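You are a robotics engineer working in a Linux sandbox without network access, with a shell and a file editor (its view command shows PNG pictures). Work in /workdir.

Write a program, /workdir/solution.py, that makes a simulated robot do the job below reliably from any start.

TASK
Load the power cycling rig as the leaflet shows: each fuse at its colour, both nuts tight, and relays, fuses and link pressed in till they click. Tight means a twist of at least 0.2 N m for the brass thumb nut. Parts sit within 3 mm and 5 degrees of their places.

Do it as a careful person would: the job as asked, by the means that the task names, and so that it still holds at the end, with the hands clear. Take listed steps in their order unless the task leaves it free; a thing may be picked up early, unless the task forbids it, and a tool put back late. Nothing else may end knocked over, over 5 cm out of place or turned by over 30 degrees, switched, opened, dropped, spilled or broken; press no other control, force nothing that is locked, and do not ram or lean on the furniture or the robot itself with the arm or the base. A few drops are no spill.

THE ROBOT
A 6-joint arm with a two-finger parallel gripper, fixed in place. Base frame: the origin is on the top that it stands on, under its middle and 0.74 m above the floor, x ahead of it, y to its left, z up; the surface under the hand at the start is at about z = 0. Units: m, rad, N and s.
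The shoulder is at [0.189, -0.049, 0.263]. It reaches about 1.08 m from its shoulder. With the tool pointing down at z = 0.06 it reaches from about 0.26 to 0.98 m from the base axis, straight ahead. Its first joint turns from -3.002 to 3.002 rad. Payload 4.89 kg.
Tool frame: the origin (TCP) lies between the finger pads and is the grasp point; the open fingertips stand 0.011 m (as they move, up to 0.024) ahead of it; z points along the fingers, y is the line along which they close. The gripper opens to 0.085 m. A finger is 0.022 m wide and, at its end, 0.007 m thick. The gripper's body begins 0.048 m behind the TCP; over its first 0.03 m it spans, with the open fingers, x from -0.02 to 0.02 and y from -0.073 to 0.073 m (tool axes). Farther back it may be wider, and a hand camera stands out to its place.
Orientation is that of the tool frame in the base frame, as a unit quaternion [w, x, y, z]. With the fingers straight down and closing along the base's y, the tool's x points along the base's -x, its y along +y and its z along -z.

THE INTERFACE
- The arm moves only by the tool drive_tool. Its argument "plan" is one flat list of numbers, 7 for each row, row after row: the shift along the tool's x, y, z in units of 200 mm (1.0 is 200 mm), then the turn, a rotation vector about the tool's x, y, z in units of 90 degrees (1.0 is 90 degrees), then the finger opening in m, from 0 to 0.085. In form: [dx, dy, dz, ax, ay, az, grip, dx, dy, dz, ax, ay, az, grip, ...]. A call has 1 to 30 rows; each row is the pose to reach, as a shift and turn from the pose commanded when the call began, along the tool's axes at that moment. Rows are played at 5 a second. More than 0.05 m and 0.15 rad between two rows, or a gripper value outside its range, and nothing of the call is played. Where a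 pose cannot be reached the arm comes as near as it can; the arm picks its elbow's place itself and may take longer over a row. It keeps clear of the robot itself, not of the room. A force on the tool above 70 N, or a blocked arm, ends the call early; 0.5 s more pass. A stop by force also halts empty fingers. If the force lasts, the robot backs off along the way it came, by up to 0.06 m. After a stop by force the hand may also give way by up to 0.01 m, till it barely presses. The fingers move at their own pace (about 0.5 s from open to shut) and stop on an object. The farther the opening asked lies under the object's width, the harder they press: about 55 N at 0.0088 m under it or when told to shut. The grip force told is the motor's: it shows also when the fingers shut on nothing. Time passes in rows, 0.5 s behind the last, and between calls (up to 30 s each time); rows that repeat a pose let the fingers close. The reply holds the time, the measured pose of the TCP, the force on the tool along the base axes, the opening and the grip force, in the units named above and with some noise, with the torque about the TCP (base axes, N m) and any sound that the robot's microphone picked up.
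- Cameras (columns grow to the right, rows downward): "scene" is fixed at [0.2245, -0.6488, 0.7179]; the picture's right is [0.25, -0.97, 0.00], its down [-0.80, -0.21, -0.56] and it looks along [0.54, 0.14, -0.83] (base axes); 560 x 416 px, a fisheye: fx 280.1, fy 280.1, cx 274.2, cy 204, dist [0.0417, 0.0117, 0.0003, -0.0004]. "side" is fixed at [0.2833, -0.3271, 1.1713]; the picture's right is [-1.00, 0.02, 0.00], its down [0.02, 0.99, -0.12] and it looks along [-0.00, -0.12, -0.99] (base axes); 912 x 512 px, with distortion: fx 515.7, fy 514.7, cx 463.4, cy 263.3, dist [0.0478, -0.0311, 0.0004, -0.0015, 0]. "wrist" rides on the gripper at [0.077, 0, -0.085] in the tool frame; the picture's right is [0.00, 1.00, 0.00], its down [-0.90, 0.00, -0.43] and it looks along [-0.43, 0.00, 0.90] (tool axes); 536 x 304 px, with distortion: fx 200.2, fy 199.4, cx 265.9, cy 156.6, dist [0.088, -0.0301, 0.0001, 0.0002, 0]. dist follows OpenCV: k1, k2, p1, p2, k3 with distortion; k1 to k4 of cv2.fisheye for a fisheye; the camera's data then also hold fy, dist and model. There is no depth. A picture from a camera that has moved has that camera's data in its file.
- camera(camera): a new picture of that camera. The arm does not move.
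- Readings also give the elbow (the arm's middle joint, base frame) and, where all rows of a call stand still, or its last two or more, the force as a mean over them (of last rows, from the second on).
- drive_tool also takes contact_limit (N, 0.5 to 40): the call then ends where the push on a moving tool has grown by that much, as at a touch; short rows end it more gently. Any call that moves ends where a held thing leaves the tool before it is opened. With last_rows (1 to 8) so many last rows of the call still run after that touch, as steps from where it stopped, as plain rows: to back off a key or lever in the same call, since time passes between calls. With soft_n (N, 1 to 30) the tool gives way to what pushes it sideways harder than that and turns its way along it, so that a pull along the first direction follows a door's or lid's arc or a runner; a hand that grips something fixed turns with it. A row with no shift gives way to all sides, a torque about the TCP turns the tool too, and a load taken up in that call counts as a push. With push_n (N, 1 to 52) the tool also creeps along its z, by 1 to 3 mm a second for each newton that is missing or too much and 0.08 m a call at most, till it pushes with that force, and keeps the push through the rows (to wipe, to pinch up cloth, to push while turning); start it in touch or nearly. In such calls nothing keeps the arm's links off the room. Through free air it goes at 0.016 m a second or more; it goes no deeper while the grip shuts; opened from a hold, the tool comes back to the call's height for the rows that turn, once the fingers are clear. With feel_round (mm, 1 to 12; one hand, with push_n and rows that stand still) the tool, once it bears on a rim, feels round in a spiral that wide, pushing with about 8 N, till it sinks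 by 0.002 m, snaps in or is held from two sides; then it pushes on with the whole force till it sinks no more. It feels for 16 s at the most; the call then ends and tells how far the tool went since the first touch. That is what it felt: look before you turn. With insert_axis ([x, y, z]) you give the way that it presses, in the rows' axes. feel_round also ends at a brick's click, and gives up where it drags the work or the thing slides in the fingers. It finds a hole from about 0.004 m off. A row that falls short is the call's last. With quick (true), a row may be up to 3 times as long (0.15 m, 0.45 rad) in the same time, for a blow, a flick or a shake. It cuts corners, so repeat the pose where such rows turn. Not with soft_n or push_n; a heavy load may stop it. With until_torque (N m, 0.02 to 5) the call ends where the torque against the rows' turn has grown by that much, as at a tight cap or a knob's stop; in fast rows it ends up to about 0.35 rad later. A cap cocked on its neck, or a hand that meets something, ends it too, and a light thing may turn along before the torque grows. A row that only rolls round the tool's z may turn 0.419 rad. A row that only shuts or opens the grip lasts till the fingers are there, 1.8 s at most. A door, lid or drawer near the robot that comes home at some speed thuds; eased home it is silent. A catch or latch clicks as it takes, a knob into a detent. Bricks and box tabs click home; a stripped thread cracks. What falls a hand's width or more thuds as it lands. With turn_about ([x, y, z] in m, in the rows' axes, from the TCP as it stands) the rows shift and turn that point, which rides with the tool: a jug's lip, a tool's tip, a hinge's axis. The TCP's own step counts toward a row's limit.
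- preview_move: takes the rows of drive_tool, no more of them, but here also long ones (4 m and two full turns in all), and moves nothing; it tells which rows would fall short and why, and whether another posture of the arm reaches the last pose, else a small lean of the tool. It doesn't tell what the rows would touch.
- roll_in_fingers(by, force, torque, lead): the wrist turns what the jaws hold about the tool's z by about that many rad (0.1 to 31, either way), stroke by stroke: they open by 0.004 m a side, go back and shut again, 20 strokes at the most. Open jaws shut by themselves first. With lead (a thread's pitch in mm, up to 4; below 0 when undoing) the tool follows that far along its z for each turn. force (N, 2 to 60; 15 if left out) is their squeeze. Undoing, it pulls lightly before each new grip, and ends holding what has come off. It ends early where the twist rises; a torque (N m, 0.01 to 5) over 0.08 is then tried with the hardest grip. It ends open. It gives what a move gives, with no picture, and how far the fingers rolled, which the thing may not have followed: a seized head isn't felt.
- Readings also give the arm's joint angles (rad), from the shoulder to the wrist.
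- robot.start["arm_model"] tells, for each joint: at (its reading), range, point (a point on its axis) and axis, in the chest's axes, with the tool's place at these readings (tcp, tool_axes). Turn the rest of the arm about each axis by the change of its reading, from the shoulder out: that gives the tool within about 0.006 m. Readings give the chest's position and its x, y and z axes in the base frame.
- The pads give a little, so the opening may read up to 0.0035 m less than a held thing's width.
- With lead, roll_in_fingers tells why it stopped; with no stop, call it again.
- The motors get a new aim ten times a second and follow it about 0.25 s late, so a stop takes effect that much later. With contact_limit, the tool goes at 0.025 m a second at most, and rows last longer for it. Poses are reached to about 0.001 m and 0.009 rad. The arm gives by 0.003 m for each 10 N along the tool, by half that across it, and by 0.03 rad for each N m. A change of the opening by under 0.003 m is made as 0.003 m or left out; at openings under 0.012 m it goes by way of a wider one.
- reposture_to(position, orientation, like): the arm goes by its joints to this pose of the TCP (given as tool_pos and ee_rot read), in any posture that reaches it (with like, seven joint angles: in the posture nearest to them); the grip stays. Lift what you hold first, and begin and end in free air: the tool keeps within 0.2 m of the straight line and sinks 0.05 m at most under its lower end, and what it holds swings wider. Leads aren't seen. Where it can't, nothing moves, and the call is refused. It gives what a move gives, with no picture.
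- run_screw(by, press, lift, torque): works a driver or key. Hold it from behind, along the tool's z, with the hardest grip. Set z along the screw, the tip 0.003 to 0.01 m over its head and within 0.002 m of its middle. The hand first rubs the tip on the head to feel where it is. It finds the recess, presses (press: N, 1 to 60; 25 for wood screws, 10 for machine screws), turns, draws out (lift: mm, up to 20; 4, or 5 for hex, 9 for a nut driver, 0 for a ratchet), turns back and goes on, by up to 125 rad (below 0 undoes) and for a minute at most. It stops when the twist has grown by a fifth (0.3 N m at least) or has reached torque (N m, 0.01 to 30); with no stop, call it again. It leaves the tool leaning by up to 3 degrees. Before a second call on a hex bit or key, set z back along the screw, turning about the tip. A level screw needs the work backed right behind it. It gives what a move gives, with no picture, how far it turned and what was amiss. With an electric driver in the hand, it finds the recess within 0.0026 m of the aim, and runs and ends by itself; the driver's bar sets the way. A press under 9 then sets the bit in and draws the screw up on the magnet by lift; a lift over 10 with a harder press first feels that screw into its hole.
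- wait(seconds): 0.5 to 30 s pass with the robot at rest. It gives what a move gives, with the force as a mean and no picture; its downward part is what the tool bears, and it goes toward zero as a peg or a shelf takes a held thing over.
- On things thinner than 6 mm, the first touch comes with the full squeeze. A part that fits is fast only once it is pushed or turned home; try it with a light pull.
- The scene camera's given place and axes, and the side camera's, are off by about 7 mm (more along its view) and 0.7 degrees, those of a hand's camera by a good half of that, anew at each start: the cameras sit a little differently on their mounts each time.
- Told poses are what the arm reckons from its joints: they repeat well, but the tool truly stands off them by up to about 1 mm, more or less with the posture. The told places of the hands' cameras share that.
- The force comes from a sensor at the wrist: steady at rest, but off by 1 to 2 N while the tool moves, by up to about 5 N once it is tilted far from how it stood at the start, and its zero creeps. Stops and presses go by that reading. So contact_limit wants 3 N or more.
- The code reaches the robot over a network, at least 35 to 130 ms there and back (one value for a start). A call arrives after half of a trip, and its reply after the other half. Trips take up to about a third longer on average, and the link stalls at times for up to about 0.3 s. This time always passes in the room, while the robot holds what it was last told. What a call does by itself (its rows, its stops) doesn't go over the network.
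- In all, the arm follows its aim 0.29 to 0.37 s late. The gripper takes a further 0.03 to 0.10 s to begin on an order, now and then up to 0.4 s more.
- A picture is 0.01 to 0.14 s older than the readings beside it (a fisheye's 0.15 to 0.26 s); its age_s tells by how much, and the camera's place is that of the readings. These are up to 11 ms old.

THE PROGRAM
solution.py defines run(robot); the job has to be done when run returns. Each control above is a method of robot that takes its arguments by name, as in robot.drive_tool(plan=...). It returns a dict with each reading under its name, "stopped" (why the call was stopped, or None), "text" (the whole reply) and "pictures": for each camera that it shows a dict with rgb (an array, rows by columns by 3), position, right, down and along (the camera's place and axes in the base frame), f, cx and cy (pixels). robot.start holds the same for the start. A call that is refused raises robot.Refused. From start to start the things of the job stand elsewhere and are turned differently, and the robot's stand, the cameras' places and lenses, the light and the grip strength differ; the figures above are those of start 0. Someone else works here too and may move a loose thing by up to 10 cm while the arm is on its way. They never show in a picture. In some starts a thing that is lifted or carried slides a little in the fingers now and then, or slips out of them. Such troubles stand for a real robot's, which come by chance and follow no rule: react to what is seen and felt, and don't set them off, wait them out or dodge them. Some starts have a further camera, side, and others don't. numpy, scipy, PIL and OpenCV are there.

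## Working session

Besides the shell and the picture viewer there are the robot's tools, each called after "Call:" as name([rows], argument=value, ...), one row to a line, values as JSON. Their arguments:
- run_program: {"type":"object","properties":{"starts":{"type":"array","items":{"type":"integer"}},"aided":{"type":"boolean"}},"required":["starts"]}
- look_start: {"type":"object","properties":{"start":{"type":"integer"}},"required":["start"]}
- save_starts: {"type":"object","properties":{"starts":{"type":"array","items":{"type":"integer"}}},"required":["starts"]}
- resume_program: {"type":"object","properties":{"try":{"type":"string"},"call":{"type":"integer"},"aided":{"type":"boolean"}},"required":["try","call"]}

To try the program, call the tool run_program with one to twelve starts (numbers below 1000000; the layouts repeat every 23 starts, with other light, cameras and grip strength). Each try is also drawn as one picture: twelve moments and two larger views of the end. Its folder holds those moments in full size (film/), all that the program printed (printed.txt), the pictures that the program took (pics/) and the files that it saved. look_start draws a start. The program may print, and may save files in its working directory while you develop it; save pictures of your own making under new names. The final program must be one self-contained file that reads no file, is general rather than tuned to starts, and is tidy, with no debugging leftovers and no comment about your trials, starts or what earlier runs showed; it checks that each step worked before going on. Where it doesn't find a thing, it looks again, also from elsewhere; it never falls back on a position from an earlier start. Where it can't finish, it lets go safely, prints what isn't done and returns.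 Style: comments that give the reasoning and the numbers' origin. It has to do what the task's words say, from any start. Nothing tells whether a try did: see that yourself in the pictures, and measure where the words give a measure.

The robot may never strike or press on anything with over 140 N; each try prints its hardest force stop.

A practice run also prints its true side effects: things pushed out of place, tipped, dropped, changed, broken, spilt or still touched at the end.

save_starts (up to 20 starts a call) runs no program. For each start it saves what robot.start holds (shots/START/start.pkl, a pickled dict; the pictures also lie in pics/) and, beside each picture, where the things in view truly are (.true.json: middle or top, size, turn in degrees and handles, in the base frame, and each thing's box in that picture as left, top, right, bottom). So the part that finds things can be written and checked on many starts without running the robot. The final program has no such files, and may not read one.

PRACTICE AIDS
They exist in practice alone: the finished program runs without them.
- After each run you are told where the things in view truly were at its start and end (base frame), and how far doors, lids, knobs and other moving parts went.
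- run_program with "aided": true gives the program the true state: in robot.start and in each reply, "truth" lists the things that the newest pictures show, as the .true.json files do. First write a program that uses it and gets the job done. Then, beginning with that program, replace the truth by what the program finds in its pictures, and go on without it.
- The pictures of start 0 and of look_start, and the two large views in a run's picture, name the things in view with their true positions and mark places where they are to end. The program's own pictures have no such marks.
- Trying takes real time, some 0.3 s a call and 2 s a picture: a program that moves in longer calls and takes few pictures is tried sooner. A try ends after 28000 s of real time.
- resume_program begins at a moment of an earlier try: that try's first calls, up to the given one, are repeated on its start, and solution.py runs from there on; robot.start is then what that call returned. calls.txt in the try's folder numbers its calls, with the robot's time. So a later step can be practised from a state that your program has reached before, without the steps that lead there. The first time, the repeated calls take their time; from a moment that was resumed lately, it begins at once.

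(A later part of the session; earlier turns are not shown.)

```bash
cd /workdir && cat src/70_bench.py src/15_parts.py
```

```text
# ---------------------------------------------------------------- what is known about the bench

# Wide views from above everything on the table (x, y of the TCP), the front right first.
OVERVIEWS = [(0.40, -0.46), (0.62, -0.46), (0.10, -0.65), (0.55, -0.10), (0.50, 0.30)]
OVERVIEW_HEIGHT = 0.35
# Two rows of views, 0.23 m up, show each spot on and round the mat four times or more: x, yaw, pitch, ys.
# The second pair of rows is for looking again from elsewhere.
SURVEYS = [[(0.0, 180, 12, np.linspace(0.32, -0.32, 5)), (0.21, 180, 25, np.linspace(-0.38, 0.38, 6))],
           [(-0.02, 90, 15, np.linspace(0.44, -0.36, 7)), (0.17, 270, 15, np.linspace(-0.44, 0.36, 7))]]
# Fits of parts that are there have a merit of 0.7 to 1.2, or 0.6 if overexposed; those of ghosts stay under 0.55.
LEAST_MERIT, SURE_MERIT = 0.6, 0.9


def tool_for_camera(position, rotation):
    return pose(position - rotation @ CAMERA[:3, 3], rotation)


def tool_facing(point, rotation, distance):
    """Where a hand that is turned so sees a point from a distance, above the fingers in the picture."""
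    return tool_for_camera(point - distance * rotation @ CAMERA[:3, :3] @ unit(np.array([0, -0.25, 1])), rotation)


def set_apart(parts, taken):
    """The parts that overlap neither what is taken nor an earlier one of them."""
    kept = []
    for part in parts:
        if not part.overlaps(taken + [other.group for other in kept]):
            kept.append(part)
    return kept


class Bench:
    """Where the mat, the rig and the parts are, kept up by looking."""

    def __init__(self, arm):
        self.arm, self.mat, self.rig = arm, None, None
        self.surveys, self.colours = 0, None  # the colours are those of the channels' dots
        self.loose, self.fitted = [], []  # the first in the base frame, the second in the rig's
        self.random = np.random.default_rng(0)
        self.setbacks = 0  # since a part last went in; the more there are, the more is tried

    def fixtures(self):
        return [(self.mat, GROUND), (self.mat, HOLDERS), (self.mat @ LEAFLET_FOOT, LEAFLET), (self.mat, PEGBOARD),
                (pose(), ROBOT_STAND), (self.rig, BOARD + POCKETS + STUDS + SOCKETS)]

    def solids(self, without=None):
        return Solids(self.fixtures() + [part.group for part in self.loose if part is not without]
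                      + [(self.rig @ part.frame, part.kind.boxes) for part in self.fitted if part is not without])

    def painted(self, view):
        view.maps = paint_maps(view, self.mat, self.rig)
        return view

    def ground_grid(self, middle, half_x, half_y):
        """Points 4 mm apart on the table, the mat or the board round a spot."""
        grid = plane_grid(pose(middle * [1, 1, 0], self.mat[:3, :3]), np.arange(-half_x, half_x, 0.004),
                          np.arange(-half_y, half_y, 0.004), 0)
        for top, solid in ((MAT_TOP, (self.mat, GROUND)), (BOARD_TOP, (self.rig, BOARD))):
            grid[Solids([solid]).distance(grid * [1, 1, 0] + UP * (top - MM)) < 0, 2] = top
        return grid

    def fits_of(self, kind, count, views, grid, known, expected):
        """Fits for up to so many parts of a kind over a grid, and some for what only looks like one.

        `known` are the parts that are accounted for, `expected` those that were seen there before."""
        placed = [(self.rig @ part.frame, part.kind.boxes) for part in self.fitted]
        ground = Solids([(self.mat, GROUND), (self.rig, BOARD + POCKETS)] + placed)
        fixed, out_of_bounds = Solids(self.fixtures() + placed), Solids([(self.mat, OUT_OF_BOUNDS)])
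        fits = [best_fit(kind, [part.frame], views, fixed.near(part.frame[:3, 3], 0.2))
                for part in expected if part.kind is kind]
        # One that fell may have landed in a place.
        for place in itertools.chain(*leaflet_steps(self.colours)):
            frame, showing = self.rig @ place.frame, views_of_spot(views, apply(self.rig, place.frame[:3, 3]))
            if place.kind is kind and len(showing) > 1 and not Part(kind, frame).overlaps(placed):
                fits.append(fitted_part(kind, frame, showing, fixed.near(frame[:3, 3], 0.2)))
        for paint in kind.wide_paints:
            alike = [part.group for part in known if paint in part.kind.wide_paints]
            # White also shows on the fuses' blades and in glare, so it gets more tries.
            last = len(fits) + count + (12 if paint == "white" else 4) + len(alike)
            for spot in spots_of(paint, views, grid, Solids(alike + out_of_bounds.groups)):
                showing = views_of_spot(views, spot + 0.01 * UP)
                sure = Solids([part.group for part in fits if part.merit > SURE_MERIT])
                if (len(fits) < last and len(showing) > 1
                        and sure.distance(spot + UP * np.array([[0.006], [0.014], [0.024]])).min() > 2 * MM):
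                    rough = search_pose(kind, spot, showing, ground.near(spot, 0.2), self.random)
                    found = best_fit(kind, rough, showing, fixed.near(spot, 0.2))
                    if out_of_bounds.distance(found.frame[:3, 3]) > 0:
                        fits.append(found)
            if len(set_apart([part for part in fits if part.merit > SURE_MERIT], placed)) >= count:
                break
        return fits

    def parts_in(self, views, grid, expected=()):
        """The loose parts that the views show over a grid, the surest first."""
        known = [Part(part.kind, self.rig @ part.frame) for part in self.fitted]
        missing = collections.Counter(KIT) - collections.Counter(part.kind for part in self.fitted)
        fits, ground = [], Solids([(self.mat, GROUND), (self.rig, BOARD)])
        for kind, count in missing.items():
            sure = [part for part in fits if part.merit > SURE_MERIT]
            fits += self.fits_of(kind, count, views, grid, known + sure, expected)
        for part in fits:
            # Ghosts, as of the mat's edge, tend to lie sunk in the ground.
            part.merit += 0.04 * min(ground.clearance(part.frame[None], part.kind.boxes, 0)[0] / MM + 2, 0)
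        least_merit = LEAST_MERIT - 0.03 * min(self.setbacks, 4)
        for part in sorted(fits, key=lambda part: -part.merit):
            taken = [other.group for other in known]
            rests = Solids(self.fixtures() + taken).clearance(part.frame[None], part.kind.boxes, 0.01)[0] < 0.006
            if part.merit > least_merit and missing[part.kind] and rests and not part.overlaps(taken):
                known.append(part)
                missing[part.kind] -= 1
        return known[len(self.fitted):]

    def look_from(self, tool):
        """A view from this pose, or from one nearer to the middle of the arm's range. None if neither works."""
        inwards = unit(tool[:3, 3] * [1, 1, 0]) * np.sign(0.5 - np.hypot(*tool[:2, 3]))
        nearby = [shifted(tool, inwards * far) for far in np.arange(0, 0.3, 0.03)]
        for tool in [tool for tool in nearby if joint_room(tool) > 0.08][:3]:
            if self.arm.travel(tool, self.solids()):
                return self.arm.look()
        return None

    def overview(self, x, y):
        """The board's rough pose from a wide view. One cut off by the picture's edge is looked at again from above."""
        arm = self.arm
        table = Solids([(pose([0, 0, OVERVIEW_HEIGHT - 0.07]), GROUND[:1])])  # all that may stand on it
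        arm.slide(shifted(arm.tool, UP * max(0, OVERVIEW_HEIGHT - arm.tool[2, 3])), 0.045)
        for _ in range(3):
            if not arm.travel(pose([x, y, OVERVIEW_HEIGHT], facing_down(np.pi, 20 * DEG)), table):
                return None
            view = arm.look()
            board = find_board(view)
            if board is None or sample(view.free, view.project(apply(board, corners_of(BOARD[0])))).all():
                return board
            x, y = board[:2, 3] + [0.1, 0]
        return None

    def find_rig(self):
        """Fits the rig's place, and at first the camera's mount, to views from four sides; returns those views.

        It is looked for where it last was, and then from above."""
        first, last = self.mat is None, self.rig
        for rough in itertools.chain([last], (self.overview(x, y) for x, y in OVERVIEWS)):
            if rough is None:
                continue
            self.rig, self.mat = rough, rough if first else self.mat
            middle = apply(rough, VIAS.mean(0))
            pan = joints(pose(middle + 0.1 * UP, facing_down(np.pi)))[0][0]
            views = []
            for yaw, pitch, roll in np.array([(315, 5, 15), (225, -12, 0), (135, 25, -15), (45, -5, 0)]) * DEG:
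                views.append(self.look_from(tool_facing(middle, facing_down(pan + yaw, pitch, roll), 0.18)))
            views = [view for view in views if view]
            if len(views) < 3:
                continue
            rig = calibrate(self.arm.camera, views, rough) if first else find_again(views, rough)
            if rig is not None:
                self.rig, self.mat = rig, rig if first else self.mat
                return views
        self.rig, self.mat = last, None if first else self.mat
        raise Trouble("the rig wasn't found")

    def look_round(self):
        """Finds the rig, and the loose parts on it, on the mat and on the table. Each time it looks wider."""
        self.arm.grip = FULL_OPENING
        close, wider = self.find_rig(), min(self.surveys, 4) * 0.02
        wide = [self.look_from(tool_for_camera(apply(self.mat, [x, y * (1 + 2 * wider), 0.23 + wider / 2]),
                                               self.mat[:3, :3] @ facing_down(yaw * DEG, pitch * DEG)))
                for x, yaw, pitch, ys in SURVEYS[self.surveys % 2] for y in ys]
        views = close + [view for view in wide if view]
        self.rig = refine_mount(self.arm.camera, views, self.rig)
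        if not self.surveys:
            self.mat, self.arm.camera.white = self.rig, mat_colour(views[len(close):], self.rig)
            self.colours = dot_colours(close, self.rig)
        self.surveys += 1
        grid = self.ground_grid(apply(self.mat, [0.07, 0, 0]), 0.2 + 1.5 * wider, 0.52 + 1.5 * wider)
        self.loose = self.parts_in([self.painted(view) for view in views], grid)
        note("survey", len(self.loose), len(self.fitted), keep=views)

    def follow(self, view):
        """Updates the rig's pose from a view. False if too little of it shows."""
        rig = follow_rig(view, self.rig)
        note("follow", None if rig is None else (inverse(self.rig) @ rig)[:3, 3] / MM)
        self.rig = self.rig if rig is None else rig
        return rig is not None

    def views_round(self, points, count=3):
        """Close views of some points, from directions well apart. The poses are the best of many drawn by chance."""
        solids, middle, drawn = self.solids(), points.mean(0), 800
        self.arm.grip = FULL_OPENING
        rotations = np.array([facing_down(*angles) for angles in
                              self.random.uniform([0, -30, -25], [360, 40, 25], (drawn, 3)) * DEG])
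        # The points' middle is to show in the picture's upper half, clear of the fingers.
        in_camera = self.random.uniform([-0.4, -0.5, 1], [0.4, 0, 1], (drawn, 3))
        sights = np.einsum("nij,nj->ni", rotations @ CAMERA[:3, :3], unit(in_camera))
        distances = self.random.uniform(0.14, 0.32, drawn)
        eyes = middle - sights * distances[:, None]
        tools = np.array([tool_for_camera(*placed) for placed in zip(eyes, rotations)])
        right, down, along = np.einsum("nji,npj->inp", rotations @ CAMERA[:3, :3], points - eyes[:, None])
        zenith = angle_between(sights, -UP)
        good = ((np.abs(right) < 1.1 * along) & (down > -0.65 * along) & (down < 0.15 * along)).all(1)
        good &= (joint_room(tools) > 0.12) & (zenith < 55 * DEG)
        good[good] = hand_clearance(tools[good], FULL_OPENING, solids, 0.05) > 0.045
        fixed = Solids(self.fixtures()).near(middle, 0.2)
        top = np.r_[middle[:2], points[:, 2].max()]
        good[good] = [not fixed.hide(top[None], eye)[0] for eye in eyes[good]]
        views, spread = [], np.full(drawn, 50 * DEG)
        for _ in range(3 * count):
            way = np.abs(joints(tools)[0] - joints(self.arm.tool)[0]).max(1)
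            worth = spread - np.abs(zenith - 32 * DEG) / 2 - 3 * distances - 0.05 * way
            best = np.where(good, worth, -np.inf).argmax()
            if len(views) == count or not good[best]:
                break
            if self.arm.travel(tools[best], solids):
                views.append(self.painted(self.arm.look()))
                spread = np.minimum(spread, angle_between(sights, sights[best]))
            good &= np.linalg.norm(tools - tools[best], axis=(1, 2)) > 0.5
        if len(views) < 2:
            raise Trouble("the hand can't get a close view")
        return views

    def take_in(self, found, views):
        """Adds newly seen parts to the known ones. Of two in one spot, that stays which suits these views better."""
        for new in found:
            rivals = [old for old in self.loose if old.overlaps([new.group])]
            near = Solids(self.fixtures()).near(new.frame[:3, 3], 0.2)
            # A part that shows only in part is better fitted from where it was known to be.
            again = [fitted_part(old.kind, old.frame, views, near) for old in rivals]
            best = max(again + [new], key=lambda part: part.merit - 0.05 * (part is new))
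            self.loose = [old for old in self.loose if old not in rivals or not old.overlaps([best.group])] + [best]

    def look_closely(self, part):
        """A part as it lies now, and the views that show it."""
        for _ in range(3):
            spot, views = part.frame[:3, 3], self.views_round(apply(part.frame, part.kind.corners))
            self.loose = [other for other in self.loose if other is not part]
            for half in (0.05, 0.14):  # someone may have moved it by 0.1 m
                found = self.parts_in(views, self.ground_grid(spot, half, half), [part])
                self.take_in(found, views)
                same = [new for new in found if new.kind is part.kind and new in self.loose]
                if same:
                    break
            else:
                break
            part = min(same, key=lambda new: np.linalg.norm(new.frame[:3, 3] - spot))
            if np.linalg.norm(part.frame[:3, 3] - spot) < 0.025:
                return part, views
        raise Trouble(f"the {part.kind.name} isn't where it was")

    def free_spots(self, near, solids):
        """Spots on the mat with room round them and in easy reach, apart from each other, the nearer ones first."""
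        xs, ys = np.arange(-80, 165, 15) * MM, np.arange(-345, 346, 15) * MM  # a part's length inside the mat's edges
        spots = plane_grid(self.mat, xs, ys, MAT_TOP).reshape(-1, 3)
        others = Solids([group for group in solids.groups if group[1] is not GROUND])
        worth = (np.minimum(others.distance(spots + 0.01 * UP), 0.055) - 0.08 * np.linalg.norm(spots - near, axis=1)
                 - 0.5 * np.maximum(np.abs(np.linalg.norm((spots - SHOULDER)[:, :2], axis=1) - 0.6) - 0.22, 0))
        for _ in range(4):
            spot = spots[worth.argmax()]
            yield spot
            worth[np.linalg.norm(spots - spot, axis=1) < 0.08] = -1
# ---------------------------------------------------------------- the loose parts

def sphere_points(count):
    """Evenly spread directions."""
    k = np.arange(count) + 0.5
    z, angle = 1 - 2 * k / count, k * np.pi * (3 - np.sqrt(5))
    return np.column_stack([np.sqrt(1 - z * z) * np.cos(angle), np.sqrt(1 - z * z) * np.sin(angle), z])


SIGHTS = sphere_points(600)
# The ways to lie on a face. Every part is the same turned half round, so four of the six are enough.
LYING = UPRIGHT, FLAT, ON_END, UPSIDE_DOWN = [turn(np.array(rotvec) * 90 * DEG)
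                                              for rotvec in ((0, 0, 0), (1, 0, 0), (0, 1, 0), (2, 0, 0))]
HOLE_RADIUS = 3.6 * MM
ROUNDING = 0.3 * MM  # edges are rounded, so they show this far inside the boxes


class Kind:
    """A part's shape and paints. In its frame x is its width, y its thickness, and z points up once it is fitted."""

    spins = np.array([pose()])  # frames that give other grasps on the same shape
    hole_weight = 1

    def __init__(self, name, pieces, rests, pitch=3 * MM, details=None, holes=()):
        """`pieces` are (box, paint) pairs, the main paint first; `rests` are the ways it may be put down.

        `details` are finer boxes for its edges, and `holes` the places (mm) along x where a stud goes through."""
        self.name, self.boxes, self.rests = name, [box for box, _ in pieces], rests
        # The turns that leave it as it was: half round, and upside down too if it is all of a piece.
        flips = [UPRIGHT, UPSIDE_DOWN] if len(pieces) == 1 else [UPRIGHT]
        self.twins = np.array([pose(rotation=yawed(yaw) @ flip) for yaw in (0, np.pi) for flip in flips])
        self.paints = list(dict.fromkeys(paint for _, paint in pieces))
        self.corners = np.concatenate([corners_of(box) for box in self.boxes])
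        self.size = np.ptp(self.corners, axis=0)
        self.middle = max(self.boxes, key=lambda box: np.prod(box[1] - box[0])).mean(0)  # of its body
        edges, self.core = self.outline(details or self.boxes)
        rims = [edge for x in holes for side in (-1, 1)
                for edge in ring_edges(np.array([x * MM, 0, side * self.size[2] / 2]), HOLE_RADIUS, side)]
        self.edges = np.array(edges + rims * self.hole_weight)
        # The points on the outside, with the area that each shows towards each of the SIGHTS.
        faces, solid = self.faces(pieces, pitch)
        faces = faces[solid.distance(faces[:, :3] + faces[:, 3:6] * 0.1 * MM) > 0]
        self.points, self.paint = faces[:, :3], faces[:, 7].astype(int)
        self.wide_paints = [paint for k, paint in enumerate(self.paints)
                            if faces[self.paint == k, 6].sum() > 0.22 * faces[:, 6].sum()]
        self.shown = np.array([faces[:, 6] * np.maximum(faces[:, 3:6] @ sight, 0) * ~solid.hide(self.points, sight)
                               for sight in SIGHTS], np.float32)

    def outline(self, boxes):
        """Rows along its edges, and the solid that hides some of them."""
        seen = [box + [[ROUNDING], [-ROUNDING]] for box in boxes]
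        return [edge for box in seen for edge in box_edges(box, 2 * MM)], Solids([(pose(), seen)])

    def faces(self, pieces, pitch):
        """Rows over its faces, each with its paint, and the solid that hides some of them."""
        rows = [(*face, self.paints.index(paint)) for box, paint in pieces for face in box_faces(box, pitch)]
        return np.array(rows), Solids([(pose(), self.boxes)])

    @functools.lru_cache(None)
    def contacts(self, axis, side):
        """Points, one to the square millimetre, that a flat pad meets at the low (0) or high (1) end of an axis."""
        end = (side - 0.5) * self.size[axis]
        return np.array([point for box in self.boxes if abs(box[side][axis] - end) < 0.1 * MM for point in
                         itertools.product(*[[0] if k == axis else spread_over(*box[:, k], MM) for k in range(3)])])


class Disc(Kind):
    """A round part with a hole and a boss under it; its boxes enclose the two."""

    spins = np.array([pose(rotation=yawed(yaw * DEG)) for yaw in (0, 30, 60)])

    def outline(self, boxes):
        (low, high), (boss, _) = [box + [[ROUNDING], [-ROUNDING]] for box in boxes]
        rims = [(high[2], high[0], 1), (low[2], high[0], -1), (boss[2], -boss[0], -1)]
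        spoke = [np.array([low, high]) * [0.96, 0.26, 1]]  # six of them fill the disc
        return ([edge for height, radius, up in rims for edge in ring_edges(UP * height, radius, up)],
                Solids([(pose(rotation=yawed(yaw * DEG)), spoke) for yaw in range(0, 180, 30)]))

    def faces(self, pieces, pitch):
        rows = [(*face, 0) for (low, high), _ in pieces for face in disc_faces(high[0], low[2], high[2], pitch)]
        return np.array(rows), self.core

    def contacts(self, axis, side):
        points = super().contacts(axis, side)
        return points if axis == 2 else points[np.abs(points[:, 1 - axis]) < 3 * MM]


class Bar(Kind):
    """A long white part. In bright light little else shows of it than its two dark holes, so they count for much."""

    hole_weight = 4

    def faces(self, pieces, pitch):
        rows, solid = super().faces(pieces, pitch)
        self.paints.append("hole")
        holes = [(x * MM, 0, side * self.size[2] / 2, 0, 0, side, self.size[0] * self.size[1] / 10, 1)
                 for x in (-STUD_Y, STUD_Y) for side in (-1, 1)]
        return np.vstack([rows, holes]), solid


def fuse_kind(colour):
    return Kind(colour + " fuse", [(block((29, 9, 21), (0, 0, 5.5)), colour)]
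                + [(block((8, 1.4, 11), (x, 0, -10.5)), "white") for x in (-8, 8)], [FLAT])


MODULE = Kind("module", [(block((39, 25, 1), (0, 0, 6.5)), "orange"), (block((40, 26, 13), (0, 0, -0.5)), "black")],
              [UPRIGHT, FLAT, ON_END], 4 * MM)
SINK = Kind("heat sink", [(block((40, 26, 21), (0, 0, 0.5)), "blue"), (block((40, 26, 1), (0, 0, -10.5)), "pink")],
            [UPRIGHT, FLAT, ON_END], 4 * MM, [block((40.8, 26.6, 5), (0, 0, -8.5))]
            + [block((2.8, 26.6, 17.3), (x, 0, 2.65)) for x in np.linspace(-19, 19, 9)])
BAR = Bar("clamp bar", [(block((274, 18, 10)), "white")], [UPRIGHT], 6 * MM, holes=(-STUD_Y, STUD_Y))
NUT = Disc("nut", [(block((26, 26, 11), (0, 0, 1.5)), "yellow"), (block((11, 11, 3), (0, 0, -5.5)), "yellow")],
           [UPRIGHT, FLAT], holes=(0,))
RELAY = Kind("relay", [(block((23, 16, 25), (0, 0, 3.5)), "white"), (block((14, 8, 7), (0, 0, -12.5)), "black")],
             [FLAT, ON_END])
LINK = Kind("link", [(block((34, 16, 22), (0, 0, 3.5)), "purple"), (block((26, 8.5, 7), (0, 0, -11)), "black")],
            [FLAT, ON_END])
FUSES = {colour: fuse_kind(colour) for colour in ("orange", "yellow", "red", "green")}
KIT = [MODULE] * 4 + [SINK] * 4 + [BAR] + [NUT] * 2 + [RELAY] * 4 + list(FUSES.values()) + [LINK]


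class Part:
    def __init__(self, kind, frame, merit=1.0):
        self.kind, self.frame, self.merit = kind, frame, merit

    @property
    def group(self):
        return self.frame, self.kind.boxes

    def overlaps(self, groups):
        return Solids(groups).clearance(self.frame[None], self.kind.boxes, 0)[0] < -4 * MM


# Where a part goes in the rig's frame, how far it sinks from the rim to its seat, the push (N) that seats it,
# how far the hand may lean there, and what a grasp should be worth for it (see GRASP). Plugs mostly lie flat, so the
# hand leans both to take and to fit them. The link then offers only its small ends, where the pads need a full hold.
Place = collections.namedtuple("Place", "name kind frame depth push steepest worth")
CLICKING = 56  # N; push fits take up to 45, and friction adds to that


def leaflet_steps(colours):
    """The leaflet's steps in their order, each a list of places; `colours` are those of the channels' dots."""
    def place(name, kind, position, depth, push, steepest, yaw=90, worth=7):
        frame = pose(np.array(position) * MM, yawed(yaw * DEG))
        return Place(name, kind, frame, depth * MM, push, steepest * DEG, worth)

    channels = [(f"channel {k + 1}'s ", y, FUSES[colours[k]]) for k, y in enumerate(CHANNELS)]
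    return [[place(name + "module", MODULE, (POCKET_X, y, 42.6), 19, 12, 16) for name, y, _ in channels],
            [place(name + "heat sink", SINK, (POCKET_X, y, 60.6), 5, 12, 16) for name, y, _ in channels],
            [place("the clamp bar", BAR, (POCKET_X, 0, 76.6), 21, 15, 26)],
            [place(f"nut {k + 1}", NUT, (POCKET_X, y, 94.5), 5, 10, 1) for k, y in enumerate((-STUD_Y, STUD_Y))],
            [place(name + "relay", RELAY, (RELAY_X, y, 49.6), 6, CLICKING, 66) for name, y, _ in channels],
            [place(name + fuse.name, fuse, (FUSE_X, y, 49.6), 10, CLICKING, 66) for name, y, fuse in channels],
            [place("the link", LINK, (30, 126, 48.1), 6, CLICKING, 66, yaw=0, worth=13)]]
```

```bash
cd /workdir && cat t76.py t82.py rr.py t62.py t70.py t71.py; cat sub.txt; ls runs | tail -30
```

```text
from rr import *
R=RR('033_start139'); b=R.b
steps=leaflet_steps(b.colours); b.fitted=[Part(p.kind,p.frame) for s in steps[:2] for p in s]; pl=steps[2][0]
def detail(kind,f,views,S):
    f,m=fit_edges(kind,f,views,S,reaches=(1.5,)); sc,ar=paint_scores(kind,f[None],views)[:,0]
    return 'edges %.2f n %d paint %.2f %.0f'%(m.mean(),len(m),sc/ar,sc*1e6)
rows=[]
for lo,hi in((912,918),(921,927)):
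    W=R.views(lo,hi); print([b.follow(v) for v in W[:1]]); f=b.rig@pl.frame
    G=[shifted(f,UP*r*MM) for r in (0,3,6)]+[f@pose(rotation=UPSIDE_DOWN)]
    for p in [fitted_part(BAR,g,W,b.solids()) for g in G]+[best_fit(BAR,G,W,b.solids())]:
        print(lo,'%.2f'%p.merit,((p.frame-f)[:3,3]/MM).round(1),(rotvec_of(f[:3,:3].T@p.frame[:3,:3])/DEG).round(1),detail(BAR,p.frame,W,b.solids()),sits(inverse(b.rig)@p.frame,pl))
    row=[]
    for v in W:
        im=big(v,1); E=BAR.edges; dots(im,v.project(apply(p.frame,E[:,:3])),1,r=0.4); row.append(im[:160])
    rows.append(row); rows.append([np.repeat(((v.maps['white'][:160,:,None].astype(float)+1)*127).astype(np.uint8),3,2) for v in W])
stack(rows)
"""first survey of note-less runs, as it is and overexposed; usage: TAG burnt_share runs..."""
from rr import *
def brighten(R,share,blur=0):
    V=[R.view(c,False) for c in R.first[:4]]
    R.gain=max(1,share/np.median([sample(v.rgb,v.project(apply(R.b.rig,COLOUR_DOTS)))[0,1] for v in V])); R.blur=blur
def survey(run,share):
    R=RR(run); b=R.b; ref_rig=b.rig
    if share:
        brighten(R,share,0.6); R.cam.mount_error=np.zeros(6); V=[R.view(c,False) for c in R.first]
        rig=calibrate(R.cam,V[:4],rig_of(R.start%23))
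        if rig is None: return R,None,None
        b.rig=b.mat=refine_mount(R.cam,V,rig); col=dot_colours_(R,V,b.rig)
        if list(col)!=list(b.colours): print('COLOURS',col)
    V=[R.view(c) for c in R.first]
    return R,b.parts_in(V,b.ground_grid(apply(b.mat,[0.07,0,0]),0.2,0.52)),ref_rig
if __name__=='__main__':
    tag,share=sys.argv[1],float(sys.argv[2])
    for run in [r for r in RUNS if r.split('start')[1] in sys.argv[3:]] or RUNS:
        t0=time.time(); R,P,ref_rig=survey(run,share)
        if P is None: print(run,'NO CALIBRATION'); continue
        pickle.dump([(p.kind.name,p.frame,p.merit) for p in P],open(f'v/sv_{tag}_{run}.pkl','wb'))
        ref=[part_of(t) for t in pickle.load(open(f'v/sv_ref_{run}.pkl','rb'))]
        out='%s g%.2f n%d rig%.1f bar %s relays %s'%(run[9:],getattr(R,'gain',1),len(P),np.linalg.norm((R.b.rig-ref_rig)[:3,3])/MM,' '.join('%.2f'%p.merit for p in P if p.kind is BAR),' '.join('%.2f'%p.merit for p in P if p.kind is RELAY))
        for q in ref:
            c=[p for p in P if p.kind is q.kind]; d=[np.linalg.norm((p.frame-q.frame)[:3,3])/MM for p in c]
            if not c or min(d)>20: out+=' | no '+q.kind.name; continue
            p=c[np.argmin(d)]; an=min(np.linalg.norm(rotvec_of((p.frame@t)[:3,:3].T@q.frame[:3,:3])) for t in q.kind.twins)/DEG
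            if min(d)>2.5 or an>10 and q.kind is not NUT: out+=' | %s d%.0f a%.0f'%(q.kind.name,min(d),an)
        for p in P:
            if not any(q.kind is p.kind and np.linalg.norm((p.frame-q.frame)[:3,3])<0.02 for q in ref): out+=' | GHOST %s %.2f'%(p.kind.name,p.merit)
        print(out,flush=True)
"""a run without notes, from its saved pictures"""
from t71 import *
from t62 import surveys
from geo import tpose
class RR:
    def __init__(s,run):
        s.run=run; s.start=int(run.split('start')[1]); s.C=calls(run); s.cams=[c[0] for c in s.C if c[2]=='camera']; s.files=dict(zip(s.cams,pics(run)[1:]))
        f=pics(run)[0]; j=json.load(open(f[:-4]+'.json')); s.cam=Camera(j,pose()); 
        st=pickle.load(open(f'/workdir/shots/{s.start%23}/start.pkl','rb')); s.cam.told=Camera(j,tool_of(st)).told
        if np.linalg.norm(s.cam.told-CAMERA)>0.004: s.cam.told=CAM
        class A: pass
        a=A(); a.camera=s.cam; b=s.b=Bench(a); cf=f'/workdir/v/cal_{run}.pkl'
        z={c:json.load(open(s.files[c][:-4]+'.json'))['position'][2] for c in s.cams[:40]}
        wide=[c for c in z if abs(z[c]-0.23)<0.006]; w0=[c for c,d,e in zip(wide,wide[1:],wide[2:]) if s.cams.index(e)-s.cams.index(c)==2][0]; k=s.cams.index(w0); s.first=s.cams[k-4:k]+[c for c in s.cams[k:k+11] if c in wide]
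        if not os.path.exists(cf):
            V=[s.view(c,False) for c in s.first]; rough=rig_of(s.start%23)
            rig=calibrate(s.cam,V[:4],rough); rig=refine_mount(s.cam,V,rig); pickle.dump((s.cam.mount_error,rig,mat_colour(V[4:],rig),dot_colours_(s,V,rig)),open(cf,'wb'))
        s.cam.mount_error,rig,s.cam.white,b.colours=pickle.load(open(cf,'rb')); b.mat=b.rig=rig
    def view(s,c,paint=True,opening=0.085):
        f=s.files[c]; j=json.load(open(f[:-4]+'.json')); j['rgb']=np.array(Image.open(f).convert('RGB'))
        if getattr(s,'gain',1)>1: j['rgb']=np.clip((cv2.GaussianBlur(j['rgb'].astype(np.float32),(0,0),s.blur) if s.blur else j['rgb'])*s.gain,0,255).round().astype(np.uint8)
        T=pose(j['position'],axes_of(j))@inverse(s.cam.told); v=View(s.cam,j,T[:3,3],opening); v.call=c
        return s.b.painted(v) if paint else v
    def views(s,lo,hi): return [s.view(c) for c in s.cams if lo<=c<=hi]
def dot_colours_(s,V,rig):
    s.cam.white=mat_colour(V[4:],rig); return dot_colours(V[:4],rig)
RUNS=[os.path.basename(r) for p in ('024','028','033') for r in sorted(glob.glob(f'/workdir/runs/{p}_*'))]
if __name__=='__main__':
    for run in RUNS:
        R=RR(run); V=[R.view(c) for c in R.first]; b=R.b
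        P=plane_grid(b.mat,np.arange(-110,190,6)*MM,np.r_[-370:-170:6,170:370:6]*MM,MAT_TOP).reshape(-1,3)
        col=np.concatenate([sample(v.rgb,v.project(P))[sample(v.free,v.project(P))>0] for v in V[4:]])
        f=b.mat@pose([0.12,0,0.021],yawed(90*DEG)); S=Solids(b.fixtures()); sh=views_of_spot(V,f[:3,3]); p=best_fit(BAR,[f],sh,S)
        print(run,len(V),'white',R.cam.white.round(),'burnt %.2f %.2f'%((col[:,0]>250).mean(),(col.min(1)>250).mean()),'bar %.2f'%p.merit,((p.frame-f)[:3,3]/MM).round(1),flush=True)
"""surveys in a run without notes: from the call pattern"""
import sys,json,os,numpy as np
from PIL import Image
def calls(run): return [(int(l.split()[0]),float(l.split()[1]),l.split()[3]) for l in open(f'/workdir/runs/{run}/calls.txt')]
def surveys(run):
    C=calls(run); s=''.join(c[2][0] if c[2]!='camera' else 'C' for c in C); import re
    return [(C[m.start()][0],C[m.end()-1][0]) for m in re.finditer(r'(p+d+C){13,}',s)],s
if __name__=='__main__':
    for r in sys.argv[1:]:
        sv,s=surveys(r); print(r,sv)
        for a,b in sv[1:]: print('   ',a,s[max(a-45,0):a])
"""measures nuts, link, green fuse and relays from a run's own last pictures, and shows them"""
from dev import *
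import json
from PIL import Image
def pics(run): return sorted(glob.glob(f'/workdir/runs/{run}/pics/*_wrist.png'),key=lambda f:int(os.path.basename(f).split('_')[0]))
if __name__=='__main__':
    rows=[]
    for run in sys.argv[1:]:
        fs=pics(run); row=[]
        for f in fs[-2:]:
            im=np.array(Image.open(f).convert('RGB')); cv2.putText(im,run[4:],(5,20),0,0.7,(255,0,0),2); row.append(cv2.resize(im,(440,250)))
        film=sorted(glob.glob(f'/workdir/runs/{run}/film.png'))[0]; im=np.array(Image.open(film).convert('RGB'))
        row.append(cv2.resize(im[600:,:],(800,250),interpolation=cv2.INTER_AREA))
        rows.append(row)
    stack(rows)
"""RUN:call ... pictures by call number (camera calls)"""
from t70 import *
from t62 import calls
def pic_at(run,call):
    cams=[c[0] for c in calls(run) if c[2]=='camera']; return pics(run)[1+cams.index(call)]
def view_at(run,call,cam,opening=0.085):
    f=pic_at(run,call); j=json.load(open(f[:-4]+'.json')); j['rgb']=np.array(Image.open(f).convert('RGB'))
    T=pose(j['position'],axes_of(j))@inverse(cam.told); return View(cam,j,T[:3,3],opening)
if __name__=='__main__':
    rows=[[]]
    for a in sys.argv[1:]:
        run,lo,hi=a.split(':'); C=calls(run)
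        print(run,' '.join('%d:%.1f%s'%(c[0],c[1],c[2][0]) for c in C if int(lo)<=c[0]<=int(hi)))
        for c in C:
            if c[2]=='camera' and int(lo)<=c[0]<=int(hi):
                f=pic_at(run,c[0]); j=json.load(open(f[:-4]+'.json')); T=pose(j['position'],axes_of(j))@inverse(CAMERA); im=np.array(Image.open(f).convert('RGB')); cv2.putText(im,'%s %d'%(run[4:],c[0]),(5,20),0,0.7,(255,0,0),2)
                print('  ',c[0],T[:3,3].round(3),'z',T[:3,2].round(2),'y',T[:3,1].round(2),'lean',round(lean_of(T)/DEG))
                if len(rows[-1])==3: rows.append([])
                rows[-1].append(im)
    stack(rows)
139 140 143 145 147 148 150 152 153 155 157 159
028_start119
028_start120
028_start121
028_start125
028_start129
028_start130
028_start132
028_start133
028_start137
029_start130
030_start130
031_start130
032_start117
032_start132
032_start56
032_start60
032_start63
032_start74
033_start139
033_start140
033_start143
033_start145
033_start147
033_start148
033_start150
033_start152
033_start153
033_start155
033_start157
033_start159
```

```bash
cd /workdir && export OMP_NUM_THREADS=1 OPENBLAS_NUM_THREADS=1; python3 t70.py 033_start140 033_start143 033_start145 033_start147 033_start148 033_start150 && cp v/a.png v/a1.png; python3 t70.py 033_start152 033_start153 033_start155 033_start157 033_start159 && cp v/a.png v/a2.png; ls runs/033_start143; cat runs/033_start143/printed.txt; grep -n -i "force\|stop" runs/033_start143/calls.txt | head -20; head -5 runs/033_start143/calls.txt
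```

```text
calls.txt
film
film.png
pics
printed.txt
solution.py
Setback: the hand met something.
The rig is loaded.
1 1.2 s drive_tool
2 1.3 s preview_move
3 3.1 s drive_tool
4 3.2 s camera
5 4.8 s preview_move
```

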